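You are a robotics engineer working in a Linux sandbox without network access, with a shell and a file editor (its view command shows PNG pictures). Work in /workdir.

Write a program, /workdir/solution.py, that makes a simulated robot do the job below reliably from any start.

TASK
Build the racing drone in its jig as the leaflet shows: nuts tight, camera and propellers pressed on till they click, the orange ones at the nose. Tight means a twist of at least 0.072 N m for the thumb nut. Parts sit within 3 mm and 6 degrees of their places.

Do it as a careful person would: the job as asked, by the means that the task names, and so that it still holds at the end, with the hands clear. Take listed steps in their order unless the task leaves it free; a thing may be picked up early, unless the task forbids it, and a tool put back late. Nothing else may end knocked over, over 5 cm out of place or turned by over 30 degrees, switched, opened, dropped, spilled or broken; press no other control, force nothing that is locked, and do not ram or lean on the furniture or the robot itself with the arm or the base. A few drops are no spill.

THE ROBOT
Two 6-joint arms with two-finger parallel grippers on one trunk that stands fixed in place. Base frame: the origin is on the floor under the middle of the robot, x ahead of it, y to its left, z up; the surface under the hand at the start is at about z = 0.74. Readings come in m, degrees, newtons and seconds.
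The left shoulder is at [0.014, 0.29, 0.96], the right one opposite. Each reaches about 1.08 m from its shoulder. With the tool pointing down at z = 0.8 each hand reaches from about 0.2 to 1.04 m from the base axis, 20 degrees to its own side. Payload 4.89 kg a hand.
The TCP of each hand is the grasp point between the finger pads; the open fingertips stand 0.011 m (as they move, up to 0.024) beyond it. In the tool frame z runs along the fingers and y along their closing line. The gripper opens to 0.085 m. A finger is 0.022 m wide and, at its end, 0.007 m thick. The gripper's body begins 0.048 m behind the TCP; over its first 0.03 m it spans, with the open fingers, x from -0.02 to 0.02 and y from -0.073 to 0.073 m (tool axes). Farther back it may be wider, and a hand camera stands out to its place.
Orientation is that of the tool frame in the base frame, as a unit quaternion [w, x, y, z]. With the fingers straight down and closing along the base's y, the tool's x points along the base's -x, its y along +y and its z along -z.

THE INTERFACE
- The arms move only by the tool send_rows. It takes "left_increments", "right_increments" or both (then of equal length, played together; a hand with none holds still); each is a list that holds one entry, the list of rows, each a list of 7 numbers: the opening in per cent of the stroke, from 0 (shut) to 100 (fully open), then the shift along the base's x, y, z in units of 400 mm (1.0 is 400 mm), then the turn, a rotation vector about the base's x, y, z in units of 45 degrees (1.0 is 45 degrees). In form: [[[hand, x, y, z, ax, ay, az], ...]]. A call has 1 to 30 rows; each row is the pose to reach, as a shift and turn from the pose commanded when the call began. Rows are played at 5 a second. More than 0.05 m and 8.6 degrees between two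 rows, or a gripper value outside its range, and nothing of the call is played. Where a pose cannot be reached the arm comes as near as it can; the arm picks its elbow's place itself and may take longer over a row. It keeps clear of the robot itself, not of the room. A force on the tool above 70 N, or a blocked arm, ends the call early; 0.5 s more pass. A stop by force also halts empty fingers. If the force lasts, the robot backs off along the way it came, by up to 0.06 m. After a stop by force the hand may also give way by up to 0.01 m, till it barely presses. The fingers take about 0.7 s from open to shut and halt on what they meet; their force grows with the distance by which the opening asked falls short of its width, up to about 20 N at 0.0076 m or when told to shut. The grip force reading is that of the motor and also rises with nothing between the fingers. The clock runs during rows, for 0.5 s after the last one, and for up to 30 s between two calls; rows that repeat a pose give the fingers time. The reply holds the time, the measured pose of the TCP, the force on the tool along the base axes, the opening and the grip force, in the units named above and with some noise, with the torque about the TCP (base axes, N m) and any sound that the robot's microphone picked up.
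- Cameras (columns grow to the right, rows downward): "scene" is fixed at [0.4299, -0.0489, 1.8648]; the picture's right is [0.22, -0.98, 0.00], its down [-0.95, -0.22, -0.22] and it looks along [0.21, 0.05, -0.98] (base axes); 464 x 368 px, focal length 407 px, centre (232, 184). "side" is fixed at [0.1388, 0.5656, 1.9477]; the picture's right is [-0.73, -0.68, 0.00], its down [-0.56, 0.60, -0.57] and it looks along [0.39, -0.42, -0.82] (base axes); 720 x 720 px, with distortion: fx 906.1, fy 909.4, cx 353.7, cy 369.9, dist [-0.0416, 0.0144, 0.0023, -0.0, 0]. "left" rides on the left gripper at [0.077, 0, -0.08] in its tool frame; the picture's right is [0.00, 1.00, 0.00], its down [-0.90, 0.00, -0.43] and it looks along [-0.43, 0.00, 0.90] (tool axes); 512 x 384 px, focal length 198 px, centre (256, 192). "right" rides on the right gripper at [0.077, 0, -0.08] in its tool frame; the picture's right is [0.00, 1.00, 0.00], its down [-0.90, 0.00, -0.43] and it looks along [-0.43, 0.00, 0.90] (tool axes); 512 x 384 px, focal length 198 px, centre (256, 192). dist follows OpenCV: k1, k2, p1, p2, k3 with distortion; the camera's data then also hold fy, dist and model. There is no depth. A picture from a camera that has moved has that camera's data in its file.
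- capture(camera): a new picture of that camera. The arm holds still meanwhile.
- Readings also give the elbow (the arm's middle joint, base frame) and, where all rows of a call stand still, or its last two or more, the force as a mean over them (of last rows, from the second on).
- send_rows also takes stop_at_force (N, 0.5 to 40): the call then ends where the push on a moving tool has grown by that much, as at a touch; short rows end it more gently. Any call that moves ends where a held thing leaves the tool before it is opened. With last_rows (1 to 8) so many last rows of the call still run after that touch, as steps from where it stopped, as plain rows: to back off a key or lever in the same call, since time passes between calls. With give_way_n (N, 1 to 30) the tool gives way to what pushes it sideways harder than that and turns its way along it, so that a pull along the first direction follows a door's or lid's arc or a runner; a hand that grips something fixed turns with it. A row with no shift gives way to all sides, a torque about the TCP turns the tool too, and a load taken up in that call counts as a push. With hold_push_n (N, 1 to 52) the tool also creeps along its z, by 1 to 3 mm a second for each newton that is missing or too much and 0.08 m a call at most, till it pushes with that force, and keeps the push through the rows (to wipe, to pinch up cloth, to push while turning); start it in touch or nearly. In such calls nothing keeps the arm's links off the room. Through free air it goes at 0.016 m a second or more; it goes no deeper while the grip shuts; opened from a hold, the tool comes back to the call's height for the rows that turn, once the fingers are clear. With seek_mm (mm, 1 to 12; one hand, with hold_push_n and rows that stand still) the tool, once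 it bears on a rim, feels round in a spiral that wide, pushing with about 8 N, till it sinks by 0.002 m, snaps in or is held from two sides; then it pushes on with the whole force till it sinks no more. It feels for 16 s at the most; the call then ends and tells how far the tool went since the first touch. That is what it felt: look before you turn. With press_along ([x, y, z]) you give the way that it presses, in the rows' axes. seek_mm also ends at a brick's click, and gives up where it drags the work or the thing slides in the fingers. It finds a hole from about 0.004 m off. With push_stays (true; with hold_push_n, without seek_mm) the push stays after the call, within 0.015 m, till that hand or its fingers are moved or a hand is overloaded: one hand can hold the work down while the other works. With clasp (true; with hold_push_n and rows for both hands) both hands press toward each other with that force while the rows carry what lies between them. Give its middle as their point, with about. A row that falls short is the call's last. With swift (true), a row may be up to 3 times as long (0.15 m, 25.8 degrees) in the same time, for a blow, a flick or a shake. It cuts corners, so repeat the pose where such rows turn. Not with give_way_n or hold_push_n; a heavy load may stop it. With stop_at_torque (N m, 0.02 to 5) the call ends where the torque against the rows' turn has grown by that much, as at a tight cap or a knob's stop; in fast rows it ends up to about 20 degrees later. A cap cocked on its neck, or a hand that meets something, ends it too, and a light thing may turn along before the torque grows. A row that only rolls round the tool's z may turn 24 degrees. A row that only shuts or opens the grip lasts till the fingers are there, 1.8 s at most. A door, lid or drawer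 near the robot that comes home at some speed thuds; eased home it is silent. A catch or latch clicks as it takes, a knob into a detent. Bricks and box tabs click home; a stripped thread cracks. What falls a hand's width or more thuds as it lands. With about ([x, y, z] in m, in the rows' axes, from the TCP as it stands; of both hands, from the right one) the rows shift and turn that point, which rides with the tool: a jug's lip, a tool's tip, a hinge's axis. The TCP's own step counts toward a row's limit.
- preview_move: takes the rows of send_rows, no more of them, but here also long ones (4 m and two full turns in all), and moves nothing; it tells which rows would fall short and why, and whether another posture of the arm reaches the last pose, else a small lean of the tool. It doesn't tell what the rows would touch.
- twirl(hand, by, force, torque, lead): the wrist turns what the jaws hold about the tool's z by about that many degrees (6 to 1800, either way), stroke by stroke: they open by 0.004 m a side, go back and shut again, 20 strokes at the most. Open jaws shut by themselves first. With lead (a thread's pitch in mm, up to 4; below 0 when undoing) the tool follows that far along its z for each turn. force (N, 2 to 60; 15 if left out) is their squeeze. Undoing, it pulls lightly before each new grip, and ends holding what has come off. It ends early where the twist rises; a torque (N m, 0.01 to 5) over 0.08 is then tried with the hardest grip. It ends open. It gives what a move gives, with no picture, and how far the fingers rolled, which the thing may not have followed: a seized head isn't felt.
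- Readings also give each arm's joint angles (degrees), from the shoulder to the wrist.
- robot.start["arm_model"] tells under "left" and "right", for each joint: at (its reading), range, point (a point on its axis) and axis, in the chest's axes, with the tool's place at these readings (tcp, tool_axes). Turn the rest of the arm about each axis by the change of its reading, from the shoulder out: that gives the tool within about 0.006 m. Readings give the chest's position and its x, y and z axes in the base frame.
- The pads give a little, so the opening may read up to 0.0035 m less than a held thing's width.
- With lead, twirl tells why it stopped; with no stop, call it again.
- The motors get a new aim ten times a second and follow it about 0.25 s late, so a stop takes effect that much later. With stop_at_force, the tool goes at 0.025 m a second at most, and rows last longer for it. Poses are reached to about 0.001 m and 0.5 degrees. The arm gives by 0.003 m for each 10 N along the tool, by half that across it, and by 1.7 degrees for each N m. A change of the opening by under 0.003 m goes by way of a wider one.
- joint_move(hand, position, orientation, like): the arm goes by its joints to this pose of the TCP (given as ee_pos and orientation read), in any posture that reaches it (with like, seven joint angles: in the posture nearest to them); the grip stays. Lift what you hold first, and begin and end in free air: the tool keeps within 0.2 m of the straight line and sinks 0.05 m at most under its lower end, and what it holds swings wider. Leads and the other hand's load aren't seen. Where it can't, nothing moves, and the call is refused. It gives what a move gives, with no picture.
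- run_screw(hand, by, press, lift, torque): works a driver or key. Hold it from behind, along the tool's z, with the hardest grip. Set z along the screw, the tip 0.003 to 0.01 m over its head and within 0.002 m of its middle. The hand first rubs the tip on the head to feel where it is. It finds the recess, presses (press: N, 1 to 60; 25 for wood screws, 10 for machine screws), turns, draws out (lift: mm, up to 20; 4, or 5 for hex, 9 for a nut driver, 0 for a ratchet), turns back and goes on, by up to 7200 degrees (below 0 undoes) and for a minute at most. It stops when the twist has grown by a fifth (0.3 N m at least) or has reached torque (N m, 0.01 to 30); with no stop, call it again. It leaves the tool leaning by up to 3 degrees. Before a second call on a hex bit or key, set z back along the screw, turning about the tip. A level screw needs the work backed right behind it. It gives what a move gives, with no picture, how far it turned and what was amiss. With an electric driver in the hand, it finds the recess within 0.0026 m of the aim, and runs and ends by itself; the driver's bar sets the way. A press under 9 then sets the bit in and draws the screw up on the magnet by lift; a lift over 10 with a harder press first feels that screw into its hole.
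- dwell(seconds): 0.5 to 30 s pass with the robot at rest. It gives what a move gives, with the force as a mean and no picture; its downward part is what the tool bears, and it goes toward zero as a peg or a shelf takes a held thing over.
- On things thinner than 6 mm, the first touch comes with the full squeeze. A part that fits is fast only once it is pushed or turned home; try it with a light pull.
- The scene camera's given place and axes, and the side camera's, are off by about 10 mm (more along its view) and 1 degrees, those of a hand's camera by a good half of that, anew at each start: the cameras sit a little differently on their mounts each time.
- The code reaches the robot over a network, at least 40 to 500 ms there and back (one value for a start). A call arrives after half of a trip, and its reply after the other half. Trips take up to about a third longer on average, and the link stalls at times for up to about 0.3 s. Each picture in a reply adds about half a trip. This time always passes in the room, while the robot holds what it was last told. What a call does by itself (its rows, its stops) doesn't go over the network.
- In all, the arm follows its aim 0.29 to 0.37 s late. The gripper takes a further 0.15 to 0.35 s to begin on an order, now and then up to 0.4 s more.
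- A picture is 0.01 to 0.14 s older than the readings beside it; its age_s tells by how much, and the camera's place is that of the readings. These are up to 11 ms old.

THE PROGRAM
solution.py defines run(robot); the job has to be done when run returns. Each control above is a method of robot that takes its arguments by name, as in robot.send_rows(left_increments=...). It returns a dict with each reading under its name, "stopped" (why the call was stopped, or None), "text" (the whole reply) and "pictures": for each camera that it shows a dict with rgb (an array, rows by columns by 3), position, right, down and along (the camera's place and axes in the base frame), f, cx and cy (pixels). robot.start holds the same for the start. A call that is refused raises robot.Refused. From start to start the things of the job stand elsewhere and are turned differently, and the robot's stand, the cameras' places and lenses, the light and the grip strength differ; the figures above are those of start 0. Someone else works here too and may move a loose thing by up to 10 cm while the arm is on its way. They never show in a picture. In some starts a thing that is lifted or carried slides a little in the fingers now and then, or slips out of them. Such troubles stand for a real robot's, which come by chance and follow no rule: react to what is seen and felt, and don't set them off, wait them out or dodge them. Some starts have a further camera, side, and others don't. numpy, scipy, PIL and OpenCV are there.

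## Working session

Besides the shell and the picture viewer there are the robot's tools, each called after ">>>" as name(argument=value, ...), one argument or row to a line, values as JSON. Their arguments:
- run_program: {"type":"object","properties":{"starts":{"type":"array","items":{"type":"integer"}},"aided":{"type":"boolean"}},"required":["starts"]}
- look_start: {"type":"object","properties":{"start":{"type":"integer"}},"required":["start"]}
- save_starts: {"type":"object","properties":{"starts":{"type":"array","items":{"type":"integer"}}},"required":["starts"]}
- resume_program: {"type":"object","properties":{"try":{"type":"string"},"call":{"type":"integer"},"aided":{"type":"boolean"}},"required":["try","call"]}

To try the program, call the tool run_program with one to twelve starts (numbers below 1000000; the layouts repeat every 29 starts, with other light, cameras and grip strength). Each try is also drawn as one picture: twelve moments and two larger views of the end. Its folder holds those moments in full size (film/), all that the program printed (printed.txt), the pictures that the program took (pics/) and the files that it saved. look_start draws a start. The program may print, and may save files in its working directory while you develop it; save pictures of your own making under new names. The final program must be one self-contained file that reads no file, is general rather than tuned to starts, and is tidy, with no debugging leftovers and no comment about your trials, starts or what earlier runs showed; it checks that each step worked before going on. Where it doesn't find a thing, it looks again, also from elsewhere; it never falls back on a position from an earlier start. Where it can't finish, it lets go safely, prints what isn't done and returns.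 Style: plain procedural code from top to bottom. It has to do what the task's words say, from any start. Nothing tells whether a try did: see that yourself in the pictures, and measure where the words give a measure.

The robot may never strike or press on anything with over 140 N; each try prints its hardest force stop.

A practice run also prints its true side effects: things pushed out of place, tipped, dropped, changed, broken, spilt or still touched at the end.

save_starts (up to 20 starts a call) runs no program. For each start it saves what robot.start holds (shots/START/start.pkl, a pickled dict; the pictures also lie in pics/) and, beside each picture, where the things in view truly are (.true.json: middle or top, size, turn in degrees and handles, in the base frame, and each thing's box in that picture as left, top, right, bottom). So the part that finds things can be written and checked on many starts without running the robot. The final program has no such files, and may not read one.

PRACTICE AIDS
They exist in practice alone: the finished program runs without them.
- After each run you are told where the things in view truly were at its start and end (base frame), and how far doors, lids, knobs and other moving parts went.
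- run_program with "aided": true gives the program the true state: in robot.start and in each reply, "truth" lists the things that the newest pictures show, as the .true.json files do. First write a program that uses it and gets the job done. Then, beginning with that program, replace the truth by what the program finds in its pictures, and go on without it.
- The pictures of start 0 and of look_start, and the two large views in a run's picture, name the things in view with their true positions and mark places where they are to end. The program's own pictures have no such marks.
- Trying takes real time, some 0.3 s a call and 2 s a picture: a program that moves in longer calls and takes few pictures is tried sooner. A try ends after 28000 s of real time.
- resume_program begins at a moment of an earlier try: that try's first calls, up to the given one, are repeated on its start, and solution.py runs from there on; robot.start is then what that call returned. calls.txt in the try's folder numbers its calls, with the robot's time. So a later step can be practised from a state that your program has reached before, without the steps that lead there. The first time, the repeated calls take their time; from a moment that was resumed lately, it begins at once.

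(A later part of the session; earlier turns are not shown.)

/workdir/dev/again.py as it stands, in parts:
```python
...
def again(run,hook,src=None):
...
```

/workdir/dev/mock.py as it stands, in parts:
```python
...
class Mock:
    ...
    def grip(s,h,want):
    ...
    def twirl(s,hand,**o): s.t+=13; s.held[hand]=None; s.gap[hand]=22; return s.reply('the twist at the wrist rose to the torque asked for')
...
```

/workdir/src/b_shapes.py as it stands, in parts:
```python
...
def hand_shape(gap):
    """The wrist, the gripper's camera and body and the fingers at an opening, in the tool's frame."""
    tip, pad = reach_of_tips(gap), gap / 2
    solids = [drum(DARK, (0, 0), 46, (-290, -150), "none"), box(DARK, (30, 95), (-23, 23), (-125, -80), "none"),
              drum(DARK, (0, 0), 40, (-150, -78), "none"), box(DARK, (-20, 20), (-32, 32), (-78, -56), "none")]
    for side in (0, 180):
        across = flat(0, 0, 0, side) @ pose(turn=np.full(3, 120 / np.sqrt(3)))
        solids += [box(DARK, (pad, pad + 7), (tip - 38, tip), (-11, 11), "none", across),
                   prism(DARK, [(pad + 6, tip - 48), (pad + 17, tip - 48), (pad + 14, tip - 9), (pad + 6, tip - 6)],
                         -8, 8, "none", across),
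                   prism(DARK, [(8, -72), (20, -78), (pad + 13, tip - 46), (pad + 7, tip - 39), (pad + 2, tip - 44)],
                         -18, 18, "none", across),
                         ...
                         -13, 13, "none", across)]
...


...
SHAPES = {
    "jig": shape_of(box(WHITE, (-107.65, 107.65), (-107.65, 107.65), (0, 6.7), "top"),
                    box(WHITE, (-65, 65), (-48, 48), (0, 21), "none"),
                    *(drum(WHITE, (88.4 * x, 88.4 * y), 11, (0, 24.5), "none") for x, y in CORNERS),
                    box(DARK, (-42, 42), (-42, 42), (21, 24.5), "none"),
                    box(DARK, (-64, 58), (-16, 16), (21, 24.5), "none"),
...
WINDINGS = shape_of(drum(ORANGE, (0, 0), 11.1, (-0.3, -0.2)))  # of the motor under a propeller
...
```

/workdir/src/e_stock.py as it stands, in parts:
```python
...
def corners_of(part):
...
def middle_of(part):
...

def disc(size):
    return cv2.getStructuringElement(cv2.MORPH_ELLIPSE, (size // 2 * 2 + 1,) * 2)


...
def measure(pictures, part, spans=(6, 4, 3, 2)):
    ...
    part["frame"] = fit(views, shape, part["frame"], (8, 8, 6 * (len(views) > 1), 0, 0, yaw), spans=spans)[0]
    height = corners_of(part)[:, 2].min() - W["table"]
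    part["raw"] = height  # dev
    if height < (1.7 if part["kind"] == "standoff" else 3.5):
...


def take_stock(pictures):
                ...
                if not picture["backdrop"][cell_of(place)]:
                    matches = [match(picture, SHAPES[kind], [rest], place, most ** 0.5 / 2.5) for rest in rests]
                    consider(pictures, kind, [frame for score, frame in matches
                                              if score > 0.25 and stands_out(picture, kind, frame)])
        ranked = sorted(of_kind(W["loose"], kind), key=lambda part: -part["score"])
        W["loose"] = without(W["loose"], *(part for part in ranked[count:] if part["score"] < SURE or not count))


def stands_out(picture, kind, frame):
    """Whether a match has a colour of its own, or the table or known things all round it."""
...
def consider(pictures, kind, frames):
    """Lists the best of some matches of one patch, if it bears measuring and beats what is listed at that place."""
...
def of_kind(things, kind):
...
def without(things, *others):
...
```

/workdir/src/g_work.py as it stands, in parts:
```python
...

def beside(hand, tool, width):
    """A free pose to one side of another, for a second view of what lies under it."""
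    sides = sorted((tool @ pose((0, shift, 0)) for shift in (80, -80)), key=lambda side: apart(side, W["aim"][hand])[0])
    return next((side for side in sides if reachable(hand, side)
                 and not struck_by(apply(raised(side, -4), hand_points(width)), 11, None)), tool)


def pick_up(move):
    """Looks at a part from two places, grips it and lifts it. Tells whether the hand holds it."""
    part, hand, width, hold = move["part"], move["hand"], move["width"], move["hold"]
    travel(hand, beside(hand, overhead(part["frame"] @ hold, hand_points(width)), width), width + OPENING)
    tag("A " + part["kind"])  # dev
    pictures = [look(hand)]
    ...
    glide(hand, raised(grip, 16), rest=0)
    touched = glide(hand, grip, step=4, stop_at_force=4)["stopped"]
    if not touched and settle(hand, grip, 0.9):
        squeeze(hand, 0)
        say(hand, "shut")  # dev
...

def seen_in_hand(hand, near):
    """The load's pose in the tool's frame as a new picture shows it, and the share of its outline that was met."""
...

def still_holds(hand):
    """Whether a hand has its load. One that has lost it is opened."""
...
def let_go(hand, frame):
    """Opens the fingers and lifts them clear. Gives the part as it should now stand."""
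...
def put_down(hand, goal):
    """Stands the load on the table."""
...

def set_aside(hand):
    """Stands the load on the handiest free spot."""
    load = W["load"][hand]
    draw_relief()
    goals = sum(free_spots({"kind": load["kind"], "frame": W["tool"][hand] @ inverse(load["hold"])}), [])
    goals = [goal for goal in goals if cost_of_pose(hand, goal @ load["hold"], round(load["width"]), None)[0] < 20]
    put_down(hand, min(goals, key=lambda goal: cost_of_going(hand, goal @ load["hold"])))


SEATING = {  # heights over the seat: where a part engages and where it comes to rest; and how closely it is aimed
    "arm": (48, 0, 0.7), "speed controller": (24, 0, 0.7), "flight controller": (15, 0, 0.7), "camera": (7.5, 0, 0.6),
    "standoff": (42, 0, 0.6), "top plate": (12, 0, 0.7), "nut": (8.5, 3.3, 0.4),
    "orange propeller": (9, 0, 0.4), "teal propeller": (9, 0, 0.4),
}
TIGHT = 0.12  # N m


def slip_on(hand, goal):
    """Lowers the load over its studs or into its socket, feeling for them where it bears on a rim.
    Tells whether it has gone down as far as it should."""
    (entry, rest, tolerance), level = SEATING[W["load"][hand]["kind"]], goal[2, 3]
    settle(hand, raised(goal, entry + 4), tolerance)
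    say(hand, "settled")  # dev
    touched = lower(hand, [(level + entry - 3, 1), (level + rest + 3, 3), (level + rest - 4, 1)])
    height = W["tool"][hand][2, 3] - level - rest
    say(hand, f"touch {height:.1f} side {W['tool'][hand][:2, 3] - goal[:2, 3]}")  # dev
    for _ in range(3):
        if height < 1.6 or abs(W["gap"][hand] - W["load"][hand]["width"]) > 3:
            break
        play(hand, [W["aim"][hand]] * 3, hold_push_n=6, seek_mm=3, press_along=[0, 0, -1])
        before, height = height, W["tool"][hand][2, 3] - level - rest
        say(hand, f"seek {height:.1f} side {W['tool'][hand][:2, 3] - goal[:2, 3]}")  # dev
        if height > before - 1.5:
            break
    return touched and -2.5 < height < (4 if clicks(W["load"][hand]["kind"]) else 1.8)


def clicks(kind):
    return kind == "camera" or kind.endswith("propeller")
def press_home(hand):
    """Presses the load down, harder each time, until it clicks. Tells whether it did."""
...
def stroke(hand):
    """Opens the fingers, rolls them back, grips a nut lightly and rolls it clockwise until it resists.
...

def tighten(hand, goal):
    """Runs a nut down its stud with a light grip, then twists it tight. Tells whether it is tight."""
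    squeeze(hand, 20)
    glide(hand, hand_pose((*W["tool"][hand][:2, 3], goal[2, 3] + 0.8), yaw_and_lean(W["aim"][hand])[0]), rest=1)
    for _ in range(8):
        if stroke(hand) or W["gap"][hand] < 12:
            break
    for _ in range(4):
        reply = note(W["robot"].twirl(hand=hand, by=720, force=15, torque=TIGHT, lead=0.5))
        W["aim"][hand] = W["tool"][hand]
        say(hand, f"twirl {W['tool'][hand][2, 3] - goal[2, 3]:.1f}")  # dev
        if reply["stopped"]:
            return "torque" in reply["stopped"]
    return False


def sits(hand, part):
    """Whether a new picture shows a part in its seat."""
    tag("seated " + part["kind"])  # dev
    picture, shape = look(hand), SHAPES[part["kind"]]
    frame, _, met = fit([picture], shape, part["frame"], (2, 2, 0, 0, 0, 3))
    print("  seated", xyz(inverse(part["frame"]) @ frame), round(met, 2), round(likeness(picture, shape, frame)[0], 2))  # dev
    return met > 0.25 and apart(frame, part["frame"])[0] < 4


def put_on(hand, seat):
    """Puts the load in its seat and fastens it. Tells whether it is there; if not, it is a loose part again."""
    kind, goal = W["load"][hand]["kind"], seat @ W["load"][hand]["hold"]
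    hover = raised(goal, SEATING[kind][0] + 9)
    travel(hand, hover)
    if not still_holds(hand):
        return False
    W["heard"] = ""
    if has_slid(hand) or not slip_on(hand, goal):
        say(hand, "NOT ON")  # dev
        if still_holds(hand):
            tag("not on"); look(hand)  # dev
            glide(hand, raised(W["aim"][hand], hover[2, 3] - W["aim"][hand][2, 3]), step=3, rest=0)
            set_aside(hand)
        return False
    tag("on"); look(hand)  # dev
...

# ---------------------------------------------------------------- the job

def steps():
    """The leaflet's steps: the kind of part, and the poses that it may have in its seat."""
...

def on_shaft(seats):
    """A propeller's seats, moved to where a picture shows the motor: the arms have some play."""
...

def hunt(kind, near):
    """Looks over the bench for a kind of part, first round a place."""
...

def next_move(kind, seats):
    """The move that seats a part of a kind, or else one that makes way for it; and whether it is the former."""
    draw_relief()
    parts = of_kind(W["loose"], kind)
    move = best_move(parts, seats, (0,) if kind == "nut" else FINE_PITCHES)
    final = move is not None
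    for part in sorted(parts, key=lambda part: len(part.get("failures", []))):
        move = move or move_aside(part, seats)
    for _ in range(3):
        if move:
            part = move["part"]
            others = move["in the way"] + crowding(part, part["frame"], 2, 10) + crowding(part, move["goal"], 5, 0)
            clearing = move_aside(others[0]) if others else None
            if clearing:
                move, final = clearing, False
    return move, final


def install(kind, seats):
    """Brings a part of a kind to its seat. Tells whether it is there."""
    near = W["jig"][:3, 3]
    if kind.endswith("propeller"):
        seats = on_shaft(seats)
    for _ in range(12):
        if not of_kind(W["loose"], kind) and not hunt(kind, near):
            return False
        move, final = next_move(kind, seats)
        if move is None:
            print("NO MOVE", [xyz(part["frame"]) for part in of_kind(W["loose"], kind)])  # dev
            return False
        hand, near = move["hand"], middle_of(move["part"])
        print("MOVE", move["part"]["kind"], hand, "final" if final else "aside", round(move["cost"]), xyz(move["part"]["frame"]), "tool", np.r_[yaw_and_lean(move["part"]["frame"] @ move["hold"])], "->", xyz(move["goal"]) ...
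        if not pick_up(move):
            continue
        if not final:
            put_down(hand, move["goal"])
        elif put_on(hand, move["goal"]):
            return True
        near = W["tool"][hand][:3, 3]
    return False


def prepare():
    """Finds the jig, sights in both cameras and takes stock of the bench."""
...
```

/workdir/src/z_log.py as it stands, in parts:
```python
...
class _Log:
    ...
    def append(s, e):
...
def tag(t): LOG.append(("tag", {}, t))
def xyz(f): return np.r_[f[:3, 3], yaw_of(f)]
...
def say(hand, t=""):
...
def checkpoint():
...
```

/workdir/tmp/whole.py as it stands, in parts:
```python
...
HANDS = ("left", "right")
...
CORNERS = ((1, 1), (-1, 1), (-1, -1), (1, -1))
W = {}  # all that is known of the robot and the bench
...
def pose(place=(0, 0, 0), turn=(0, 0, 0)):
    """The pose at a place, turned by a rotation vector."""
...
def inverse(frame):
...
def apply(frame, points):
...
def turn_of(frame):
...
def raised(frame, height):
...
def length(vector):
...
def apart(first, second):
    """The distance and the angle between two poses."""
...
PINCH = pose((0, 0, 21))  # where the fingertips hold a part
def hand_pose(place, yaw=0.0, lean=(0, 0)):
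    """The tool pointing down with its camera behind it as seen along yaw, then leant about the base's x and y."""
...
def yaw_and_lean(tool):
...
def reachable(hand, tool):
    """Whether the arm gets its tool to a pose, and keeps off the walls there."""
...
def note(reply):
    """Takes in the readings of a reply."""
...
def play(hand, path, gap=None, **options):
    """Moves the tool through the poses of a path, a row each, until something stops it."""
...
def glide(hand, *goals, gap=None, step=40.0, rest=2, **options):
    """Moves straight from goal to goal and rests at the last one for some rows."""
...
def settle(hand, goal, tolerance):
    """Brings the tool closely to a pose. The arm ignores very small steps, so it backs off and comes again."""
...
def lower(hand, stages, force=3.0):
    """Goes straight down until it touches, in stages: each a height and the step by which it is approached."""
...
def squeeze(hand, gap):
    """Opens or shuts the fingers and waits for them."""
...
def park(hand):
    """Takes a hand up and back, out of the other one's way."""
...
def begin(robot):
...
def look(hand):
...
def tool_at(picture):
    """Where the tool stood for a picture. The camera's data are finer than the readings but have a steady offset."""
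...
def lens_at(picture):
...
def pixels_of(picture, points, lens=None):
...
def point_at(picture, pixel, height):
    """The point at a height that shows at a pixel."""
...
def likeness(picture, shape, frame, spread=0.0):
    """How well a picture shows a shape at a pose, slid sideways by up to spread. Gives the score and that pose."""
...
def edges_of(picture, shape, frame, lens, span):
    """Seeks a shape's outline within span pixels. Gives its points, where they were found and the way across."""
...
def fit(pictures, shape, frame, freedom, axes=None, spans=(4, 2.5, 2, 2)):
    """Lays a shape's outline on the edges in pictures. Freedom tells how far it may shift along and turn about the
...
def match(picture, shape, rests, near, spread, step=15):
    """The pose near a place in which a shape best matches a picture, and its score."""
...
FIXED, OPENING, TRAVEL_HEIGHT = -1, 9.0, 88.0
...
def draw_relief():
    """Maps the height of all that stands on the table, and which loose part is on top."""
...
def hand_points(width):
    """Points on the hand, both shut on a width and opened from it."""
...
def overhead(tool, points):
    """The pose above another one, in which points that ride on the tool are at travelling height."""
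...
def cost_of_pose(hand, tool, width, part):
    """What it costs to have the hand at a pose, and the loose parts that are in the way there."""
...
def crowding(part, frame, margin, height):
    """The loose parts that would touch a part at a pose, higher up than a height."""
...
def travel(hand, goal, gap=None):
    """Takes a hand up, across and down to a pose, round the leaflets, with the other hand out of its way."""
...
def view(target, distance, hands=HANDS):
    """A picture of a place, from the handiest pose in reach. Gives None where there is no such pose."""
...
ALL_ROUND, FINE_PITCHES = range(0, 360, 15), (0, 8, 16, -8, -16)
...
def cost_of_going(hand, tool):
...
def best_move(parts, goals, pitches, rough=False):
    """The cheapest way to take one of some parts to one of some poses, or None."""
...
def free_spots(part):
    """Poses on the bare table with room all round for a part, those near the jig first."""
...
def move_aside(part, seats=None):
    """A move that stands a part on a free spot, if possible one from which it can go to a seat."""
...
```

View /workdir/tmp/p.png

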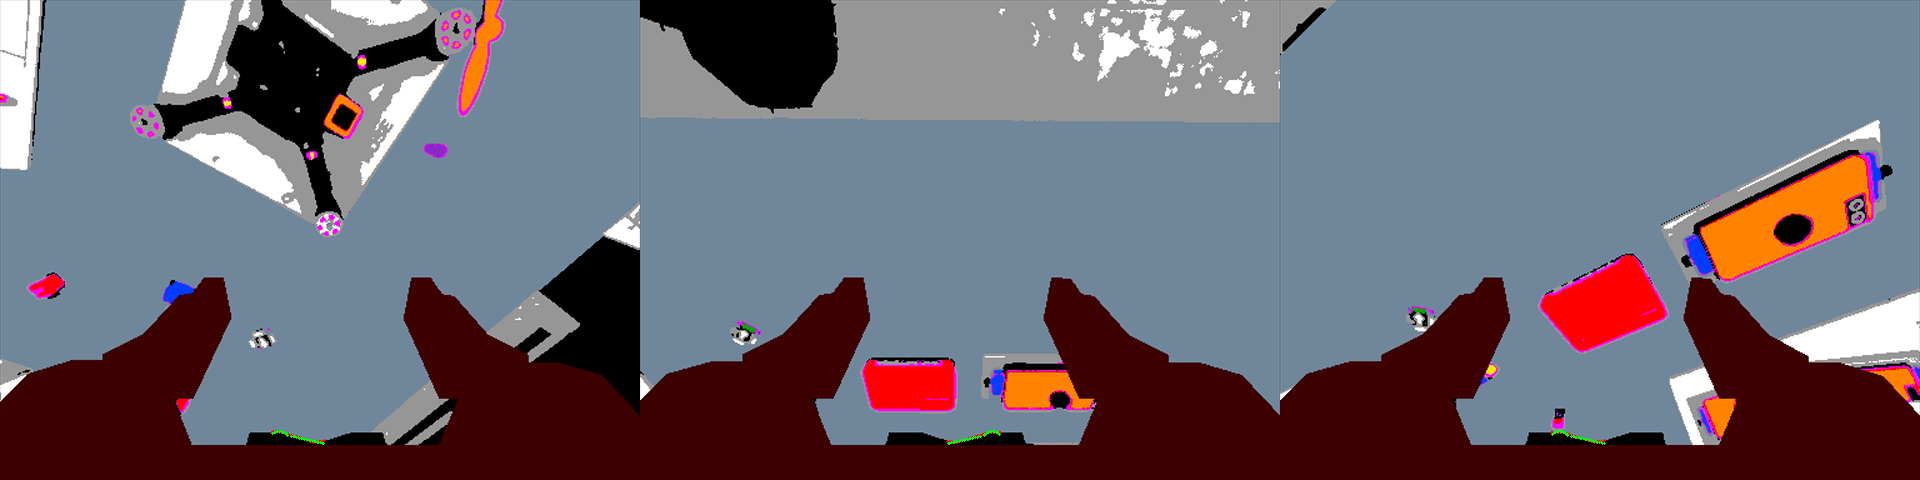

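```bash
cd /workdir; cp -r src tmp/src_013; python - <<'E'
def sub(p,*pairs):
    s=open(p).read()
    for a,b in pairs:
        assert s.count(a)==1,(p,a,s.count(a))
        s=s.replace(a,b)
    open(p,'w').write(s)
sub('src/b_shapes.py',("(-32, 32), (-78, -56)","(-32, 32), (-78, -49)"))
sub('src/e_stock.py',
('''def disc(size):''','''def floor_under(place):
    """The height of the table at a place, or of the jig's plate."""
    return W["table"] + 7.8 * (np.abs(apply(inverse(W["jig"]), place)[:2]).max() < 107)


def disc(size):'''),
('''corners_of(part)[:, 2].min() - W["table"]
    part["raw"]''','''corners_of(part)[:, 2].min() - floor_under(middle_of(part))
    part["raw"]'''),
('''                    matches = [match(picture, SHAPES[kind], [rest], place, most ** 0.5 / 2.5) for rest in rests]
                    consider(pictures, kind, [frame for score, frame in matches
                                              if score > 0.25 and stands_out(picture, kind, frame)])
''','''                    consider(pictures, kind, readings(picture, kind, rests, place, most ** 0.5 / 2.5))
'''),
('''def stands_out(''','''def readings(picture, kind, rests, place, spread):
    """The poses of a part, on the table or on the jig's plate, that would explain a patch seen at a place."""
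    frames = []
    for (rest, turn), floor in product(rests, {floor_under(place + (20 * x, 20 * y, 0)) for x, y in CORNERS}):
        near = point_at(picture, pixels_of(picture, place), floor + 8)
        score, frame = match(picture, SHAPES[kind], [(raised(rest, floor - W["table"]), turn)], near, spread)
        if score > 0.25 and floor_under(middle_of({"kind": kind, "frame": frame})) == floor:
            frames.append(frame)
    return [frame for frame in frames if stands_out(picture, kind, frame)]


def stands_out('''))
sub('src/g_work.py',
('''def beside(hand, tool, width):
    """A free pose to one side of another, for a second view of what lies under it."""
    sides = sorted((tool @ pose((0, shift, 0)) for shift in (80, -80)), key=lambda side: apart(side, W["aim"][hand])[0])
    return next((side for side in sides if reachable(hand, side)
''','''def beside(hand, tool, width, far):
    """A free pose to the near or the far side of another, for a second view of what lies under it."""
    sides = [tool @ pose((0, shift, 0)) for shift in (80, -80)]
    sides.sort(key=lambda side: apart(side, W["aim"][hand])[0], reverse=far)
    return next((side for side in sides if reachable(hand, side)
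'''),
('def pick_up(move):','def pick_up(move, attempt):'),
('''    travel(hand, beside(hand, overhead(part["frame"] @ hold, hand_points(width)), width), width + OPENING)
''','''    above = overhead(part["frame"] @ hold, hand_points(width))
    travel(hand, beside(hand, above, width, attempt % 3 == 2), width + OPENING)
'''),
('''    touched = glide(hand, grip, step=4, stop_at_force=4)["stopped"]
    if not touched and settle(hand, grip, 0.9):
''','''    glide(hand, grip, step=4, stop_at_force=4)
    if W["tool"][hand][2, 3] < grip[2, 3] + 1.5 and settle(hand, grip, 0.9):
'''))
s=open('src/g_work.py').read()
a=s.index('def seen_in_hand'); b=s.index('def still_holds')
s=s[:a]+'''def seen_in_hand(hand, before):
    """The load's pose in the tool's frame as a new picture shows it, and how many pixels that is from another pose."""
    tag("load " + W["load"][hand]["kind"])  # dev
    picture, shape = look(hand), SHAPES[W["load"][hand]["kind"]]
    tool = tool_at(picture)
    frame, _, met = fit([picture], shape, tool @ before, (2, 0.5, 2, 1, 4, 4), tool @ PINCH, spans=(7, 5, 3, 2, 2))
    points = edges_of(picture, shape, frame, lens_at(picture), 2)[0]
    shifts = length(pixels_of(picture, apply(frame, points)) - pixels_of(picture, apply(tool @ before, points)))
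    change = inverse(PINCH) @ inverse(tool) @ frame @ inverse(before) @ PINCH  # dev
    print("  load", "seen" in W["load"][hand], change[:3, 3], turn_of(change), round(met, 2), "px", np.round(shifts.sum() / max(len(shifts), 1), 2))  # dev
    return inverse(tool) @ frame, shifts.mean() if met > 0.2 and len(shifts) else np.inf


def has_slid(hand):
    """Whether the load no longer sits in the fingers as it was gripped."""
    return seen_in_hand(hand, W["load"][hand]["seen"])[1] > 1.8


'''+s[b:]
a=s.index('def set_aside'); b=s.index('def clicks')
s=s[:a]+'''def set_aside(hand):
    """Stands the load on the handiest free spot."""
    load = W["load"][hand]
    draw_relief()
    goals = sum(free_spots({"kind": load["kind"], "frame": W["tool"][hand] @ inverse(load["hold"])}), [])
    put_down(hand, min(goals, key=lambda goal: cost_of_pose(hand, goal @ load["hold"], round(load["width"]), None)[0]
                       + cost_of_going(hand, goal @ load["hold"])))


SEATING = {  # heights over the seat: where a part meets its stud or socket, where that guides it, and where it rests
    "arm": (48, 20, 0), "speed controller": (24, 19, 0), "flight controller": (15, 10, 0), "camera": (7.5, 4, 0),
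    "standoff": (42, 33, 0), "top plate": (12, 7, 0), "nut": (8.5, 6.5, 3.3),
    "orange propeller": (9, 4, 0), "teal propeller": (9, 4, 0),
}
TIGHT = 0.12  # N m


def slip_on(hand, goal):
    """Lowers the load over its studs or into its socket, feeling for them where it bears on a rim.
    Tells whether it has gone onto them."""
    (entry, guided, rest), level = SEATING[W["load"][hand]["kind"]], goal[2, 3]
    settle(hand, raised(goal, entry + 4), 0.4 if entry < 10 else 0.7)
    say(hand, "settled")  # dev
    touched = lower(hand, [(level + entry - 3, 1), (level + rest + 3, 3), (level + rest - 4, 1)])
    height = W["tool"][hand][2, 3] - level
    say(hand, f"touch {height - rest:.1f} side {W['tool'][hand][:2, 3] - goal[:2, 3]}")  # dev
    for _ in range(3):
        if height < rest + 1.6 or abs(W["gap"][hand] - W["load"][hand]["width"]) > 3:
            break
        play(hand, [W["aim"][hand]] * 3, hold_push_n=6, seek_mm=3, press_along=[0, 0, -1])
        before, height = height, W["tool"][hand][2, 3] - level
        say(hand, f"seek {height - rest:.1f} side {W['tool'][hand][:2, 3] - goal[:2, 3]}")  # dev
        if height > before - 1.5:
            break
    return touched and rest - 2.5 < height < guided


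'''+s[b:]
a=s.index('def tighten'); b=s.index('# ---------------------------------------------------------------- the job')
s=s[:a]+'''def tighten(hand, goal):
    """Runs a nut down its stud with a light grip, then twists it tight. Tells whether it is tight."""
    squeeze(hand, 20)
    glide(hand, hand_pose(raised(goal, 0.8)[:3, 3], yaw_and_lean(W["aim"][hand])[0]), rest=1)
    for _ in range(8):
        resisted = stroke(hand)
        if W["gap"][hand] < 12:
            return False
        if resisted:
            break
    for _ in range(3):
        reply = note(W["robot"].twirl(hand=hand, by=720, force=15, torque=TIGHT, lead=0.5))
        W["aim"][hand] = W["tool"][hand]
        say(hand, f"twirl {W['tool'][hand][2, 3] - goal[2, 3]:.1f}")  # dev
        if reply["stopped"]:
            return "torque" in reply["stopped"]
    return False


def shows(picture, part):
    """Whether a picture shows a part where it should be."""
    shape = SHAPES[part["kind"]]
    frame, _, met = fit([picture], shape, part["frame"], (2, 2, 0, 0, 0, 3))
    print("  seated", xyz(inverse(part["frame"]) @ frame), round(met, 2), round(likeness(picture, shape, frame)[0], 2))  # dev
    return max(likeness(picture, shape, frame)[0], met - 0.4) > 0.25 and apart(frame, part["frame"])[0] < 5


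def sits(hand, part):
    """Whether a part is seen in its seat, from where the hand is or else from farther up."""
    tag("seated " + part["kind"])  # dev
    if shows(look(hand), part):
        return True
    tag("seated again")  # dev
    picture = view(middle_of(part), 190)
    return picture is not None and shows(picture, part)


def put_on(hand, seat, askew, wary):
    """Puts the load in its seat and fastens it; a seat that is askew is drawn back by that shift.
    Tells whether the part is there. If not, it is a loose part again."""
    kind, goal = W["load"][hand]["kind"], seat @ W["load"][hand]["hold"]
    hover = raised(goal, SEATING[kind][0] + 9)
    travel(hand, hover)
    if not still_holds(hand):
        return False
    W["heard"] = ""
    if (wary and has_slid(hand)) or not slip_on(hand, goal):
        say(hand, "NOT ON")  # dev
        if still_holds(hand):
            tag("not on"); look(hand)  # dev
            glide(hand, raised(W["aim"][hand], hover[2, 3] - W["aim"][hand][2, 3]), step=3, rest=0)
            set_aside(hand)
        return False
    fast = tighten(hand, goal) if kind == "nut" else not clicks(kind) or press_home(hand)
    if fast and length(askew) > 1.4:
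        glide(hand, pose(-askew) @ raised(W["aim"][hand], 0.5), step=1, stop_at_force=4)
        say(hand, f"straightened {askew}")  # dev
        seat = pose(-askew) @ seat
    part = let_go(hand, seat)
    if not sits(hand, part):
        print("  NOT SEATED")  # dev
        return False
    if kind == "nut" and not fast:
        W["loose"].append({**part, "frame": raised(seat, SEATING[kind][2])})
        return False
    W["built"].append({**part, "fast": fast})
    return True


'''+s[b:]
a=s.index('def on_shaft'); b=s.index('def hunt')
s=s[:a]+'''def motor_shift(seat):
    """How far a picture shows a motor from its place: the arms have some play on their studs."""
    tag("motor")  # dev
    picture = view(seat[:3, 3], 150)
    if picture:
        frame, _, met = fit([picture], WINDINGS, seat, (3, 3, 0, 0, 0, 0), spans=(8, 6, 4, 3, 2, 2))
        print("  motor", (frame - seat)[:2, 3], round(met, 2))  # dev
        if met > 0.5:
            return (frame - seat)[:3, 3]
    return np.zeros(3)


'''+s[b:]
a=s.index('def next_move'); b=s.index('def prepare')
s=s[:a]+'''def next_move(kind, seats):
    """The move that seats a part of a kind, or else one that makes way for it; and whether it is the former."""
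    draw_relief()
    parts = of_kind(W["loose"], kind)
    move = best_move(parts, seats, (0,) if kind == "nut" else FINE_PITCHES)
    final = move is not None
    for part in sorted(parts, key=lambda part: len(part.get("failures", []))):
        move = move or move_aside(part, seats)
    for depth in range(3 * (move is not None)):
        part = move["part"]
        others = move["in the way"] + crowding(part, part["frame"], 2, 10) + crowding(part, move["goal"], 5, 0)
        if not depth:
            others += [other for other in without(W["loose"], part) if floor_under(middle_of(other)) > W["table"]]
        clearing = next(filter(None, map(move_aside, others)), None)
        if clearing:
            move, final = clearing, False
    return move, final


def install(kind, seats):
    """Brings a part of a kind to its seat. Tells whether it is there."""
    near, misses = W["jig"][:3, 3], 0
    for attempt in range(14):
        if not of_kind(W["loose"], kind) and not hunt(kind, near):
            return False
        askew = motor_shift(seats[0]) if kind.endswith("propeller") else np.zeros(3)
        move, final = next_move(kind, [pose(askew) @ seat for seat in seats])
        if move is None:
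            print("NO MOVE", [xyz(part["frame"]) for part in of_kind(W["loose"], kind)])  # dev
            return False
        hand, near = move["hand"], middle_of(move["part"])
        print("MOVE", move["part"]["kind"], hand, "final" if final else "aside", round(move["cost"]), xyz(move["part"]["frame"]), "tool", np.r_[yaw_and_lean(move["part"]["frame"] @ move["hold"])], "->", xyz(move["goal"]), np.r_[yaw_and_lean(move["goal"] @ move["hold"])])  # dev
        if not pick_up(move, attempt):
            continue
        if not final:
            put_down(hand, move["goal"])
        elif put_on(hand, move["goal"], askew, misses % 3 < 2):
            return True
        near, misses = W["tool"][hand][:3, 3], misses + final
    return False


'''+s[b:]
a=s.index('def run')
s=s[:a]+'''def build():
    """Goes through the leaflet's steps. Gives the parts that are not in place."""
    if not prepare():
        return ["all parts, as the jig was not found"]
    for kind, seats in steps()[len(W["built"]):]:
        checkpoint()  # dev
        if not install(kind, seats):
            if skip(kind, seats):  # dev
                continue  # dev
            break
    return [kind for kind, _ in steps()[len(W["built"]):]]


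def run(robot):
    begin(robot)
    try:
        missing = build()
    except robot.Refused as refusal:
        missing = [f"all after the first {len(W['built'])} parts, as a move was refused: {refusal}"]
    for hand in HANDS:
        W["aim"][hand] = W["tool"][hand]
        if W["load"][hand]:
            set_aside(hand)
    for hand in HANDS:
        park(hand)
    missing += [f"{part['kind']} (no click was heard)" for part in W["built"] if not part["fast"]]
    print("Not done: " + ", ".join(missing) if missing else "The drone is built.")
'''
open('src/g_work.py','w').write(s)
E
cat >> src/z_log.py <<'E'
def skip(kind, seats): return False
E
cat mk.sh; cat dev/mock.py
```

```text
#!/bin/bash
# mk.sh dev [checkpoint] | mk.sh final
cd /workdir/src
if [ "$1" = final ]; then cat [a-w]_*.py | grep -v '# dev$' > ../solution.py
else cat [a-w]_*.py $EXTRA z_log.py > ../solution.py; [ -n "$2" ] && echo "RESUME = '/workdir/runs/$2.pkl'" >> ../solution.py; fi
python3 -m py_compile ../solution.py
"""dev: a crude kinematic stand-in for the robot, to run the logic offline"""
import sys,os,pickle,time,types
import numpy as np, cv2
src=open('/workdir/solution.py').read(); G={'__name__':'s'}; exec(compile(src,'/workdir/solution.py','exec'),G)
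globals().update({k:v for k,v in G.items() if not k.startswith('__')})
RGB={WHITE:(215,213,205),GREY:(130,130,135),DARK:(25,25,28),RED:(190,25,25),ORANGE:(235,120,30),GOLD:(190,150,35),GREEN:(20,90,45),TEAL:(20,170,170),BLUE:(20,80,190),PURPLE:(90,30,150)}
class Refused(Exception): pass
class Mock:
    Refused=Refused
    def __init__(s,layout,hook=None):
        K=pickle.load(open(f'/workdir/tmp/W{layout}.pkl','rb')); s.K=K; s.hook=hook
        s.parts=[dict(kind=p['kind'],frame=p['frame'].copy()) for p in K['loose']]; s.jig=K['jig']
        st=pickle.load(open(f'/workdir/shots/{layout}/start.pkl','rb'))
        s.tool={h:hand_pose(1000*np.array(st[h+'_ee_pos'])) for h in HANDS}; s.gap={h:85. for h in HANDS}; s.held={h:None for h in HANDS}; s.t=0; s.turns=0; s.n=0
        s.start=s.reply(); s.start.update({k:st[k] for k in ('arm_model','chest position')}); s.start['pictures']={h:s.shot(h) for h in HANDS}
    def reply(s,stopped=None,**kw):
        r=dict(stopped=stopped,text=stopped or '',clock=round(s.t,1),pictures={},**kw)
        for h in HANDS:
            x,y,z,w=Rotation.from_matrix(s.tool[h][:3,:3]).as_quat()
            r.update({h+'_ee_pos':list(s.tool[h][:3,3]/1000),h+'_orientation':[w,x,y,z],h+'_finger_gap':s.gap[h]/1000,h+'_wrist_force':[0,0,0],h+'_torque':[0,0,0],h+'_finger_force':0})
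        return r
    def shot(s,h):
        lens=s.tool[h]@LENS; S=2; im=np.empty((384*S,512*S,3),np.uint8); im[:]=TABLE_RGB; inv=inverse(lens); items=[]
        for sh,f in [(SHAPES['jig'],s.jig),(hand_shape(s.gap[h]),s.tool[h])]+[(SHAPES[p['kind']],p['frame']) for p in s.parts]:
            for so in sh['solids'][(3 if f is s.tool[h] else 0):]:
                c=apply(f,so['corners']); q=apply(inv,c)
                if q[:,2].min()>3 or f is s.tool[h]: items.append((c[:,2].max()-(30 if f is s.tool[h] else 0),q,so['colour']))
        for _,q,col in sorted(items,key=lambda i:i[0]):
            px=((q[:,:2]/np.maximum(q[:,2:],5)*198+(256,192))*S-0.5).clip(-4000,4000)
            cv2.fillConvexPoly(im,cv2.convexHull(np.rint(px*16).astype(np.int32)),RGB[col],cv2.LINE_8,4)
        im=cv2.GaussianBlur(cv2.resize(im,(512,384),interpolation=cv2.INTER_AREA),(0,0),0.6)
        return dict(rgb=im,position=lens[:3,3]/1000,right=lens[:3,0],down=lens[:3,1],along=lens[:3,2],f=198.,cx=256,cy=192)
    def capture(s,camera): s.t+=.3; return dict(stopped=None,text='',pictures={camera:s.shot(camera)})
    def floor(s,p):
        l=inverse(s.jig)@p['frame']; r=length(l[:2,3])
        z={'arm':(3,24.7),'speed controller':(3,30.3),'flight controller':(3,39.5),'camera':(60,24.8),'standoff':(52,30.2),'top plate':(3,60.5),'nut':(52,67),'orange propeller':(128,49.8),'teal propeller':(128,49.8)}[p['kind']]
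        if r<z[0] and p['frame'][2,2]>.9 and l[2,3]>z[1]-6: return p['frame'][2,3]-740-z[1]
        return apply(p['frame'],SHAPES[p['kind']]['corners'])[:,2].min()-740
    def grip(s,h,want):
        if s.held[h]:
            if want>s.gap[h]: s.held[h]=None; s.gap[h]=want
            return
        if want<s.gap[h]:
            for p in s.parts:
                q=apply(inverse(s.tool[h])@p['frame'],SKINS[p['kind']]); q=q[(abs(q[:,0])<11)&(q[:,2]<reach_of_tips(s.gap[h]-9))&(q[:,2]>-14)&(abs(q[:,1])<s.gap[h]/2+1)]
                if len(q) and np.ptp(q[:,1])>want:
                    p['frame']=pose(-s.tool[h][:3,1]*(q[:,1].max()+q[:,1].min())/2)@p['frame']
                    s.held[h]=(p,inverse(s.tool[h])@p['frame']); s.gap[h]=np.ptp(q[:,1]); return
        s.gap[h]=want
    def send_rows(s,left_increments=None,right_increments=None,**o):
        h='left' if left_increments else 'right'; rows=(left_increments or right_increments)[0]; st=s.tool[h]; s.t+=.8; s.n+=1
        assert 1<=len(rows)<=30,len(rows)
        for r in rows:
            assert 0<=r[0]<=100 and all(isinstance(v,(int,float)) for v in r),r
            g=pose(np.array(r[1:4])*400)@turned(st,st[:3,3],np.array(r[4:])*45); d,a=apart(g,s.tool[h])
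            assert d<=50 and (a<=8.6 or (a<=24 and d<.01)),(d,a)
            if not posture(h,g)['spare']>0: print('MOCK out of reach',g[:3,3])
            s.tool[h]=g; s.t+=.2
            if s.held[h]:
                p,rel=s.held[h]; p['frame']=g@rel
                if 'stop_at_torque' in o:
                    s.turns+=a
                    if s.turns>2150: s.turns=0; p['frame']=raised(p['frame'],803.7-p['frame'][2,3]); s.held[h]=(p,inverse(g)@p['frame']); return s.reply('the torque grew')
                elif s.floor(p)<-.01 and 'stop_at_force' in o:
                    s.tool[h]=raised(g,-s.floor(p)); p['frame']=s.tool[h]@rel
                    return s.reply('force',**({'heard':'snap'} if clicks(p['kind']) else {}))
                if s.hook and s.hook(s,h,p): s.held[h]=None; s.gap[h]=0; return s.reply('the held thing left the tool')
            s.grip(h,r[0]*.85)
        return s.reply()
    def twirl(s,hand,**o): s.t+=13; s.held[hand]=None; s.gap[hand]=22; return s.reply('the twist at the wrist rose to the torque asked for')
if __name__=='__main__':
    os.makedirs('/workdir/tmp/m',exist_ok=True); os.chdir('/workdir/tmp/m')
    for l in sys.argv[1:]:
        m=Mock(int(l)); G['LOG'].clear(); G['run'](m); print(l,'sim time',round(m.t),m.n)
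```

```bash
cd /workdir; ls; cat mk.sh; wc -l src/*.py; ls dev; ls -d */ | head -50
```

```text
__pycache__
dev
mk.sh
pics
runs
shots
solution.py
src
start0
tmp
#!/bin/bash
# mk.sh dev [checkpoint] | mk.sh final
cd /workdir/src
if [ "$1" = final ]; then cat [a-w]_*.py | grep -v '# dev$' > ../solution.py
else cat [a-w]_*.py $EXTRA z_log.py > ../solution.py; [ -n "$2" ] && echo "RESUME = '/workdir/runs/$2.pkl'" >> ../solution.py; fi
python3 -m py_compile ../solution.py
  232 src/a_base.py
  146 src/b_shapes.py
  204 src/c_sight.py
   98 src/d_jig.py
  162 src/e_stock.py
  210 src/f_plan.py
  381 src/g_work.py
   20 src/x1.py
   26 src/x2.py
   32 src/x3.py
   16 src/x4.py
    9 src/x5.py
  130 src/x6.py
   29 src/x_common.py
   54 src/z_log.py
 1749 total
again.py
cal5.py
dims.py
dims2.py
dims3.py
f_base.py
f_jig.py
fitdev.py
geo.py
lg.py
lib0.py
logs.py
mock.py
mont.py
pics.py
sol.py
t1.py
t10.py
t2.py
t20.py
t21.py
t22.py
t23.py
t24.py
t25.py
t3.py
t4.py
t5.py
t6.py
t7.py
t8.py
t9.py
v1.py
v2.py
v3.py
v4.py
__pycache__/
dev/
pics/
runs/
shots/
src/
start0/
tmp/
```

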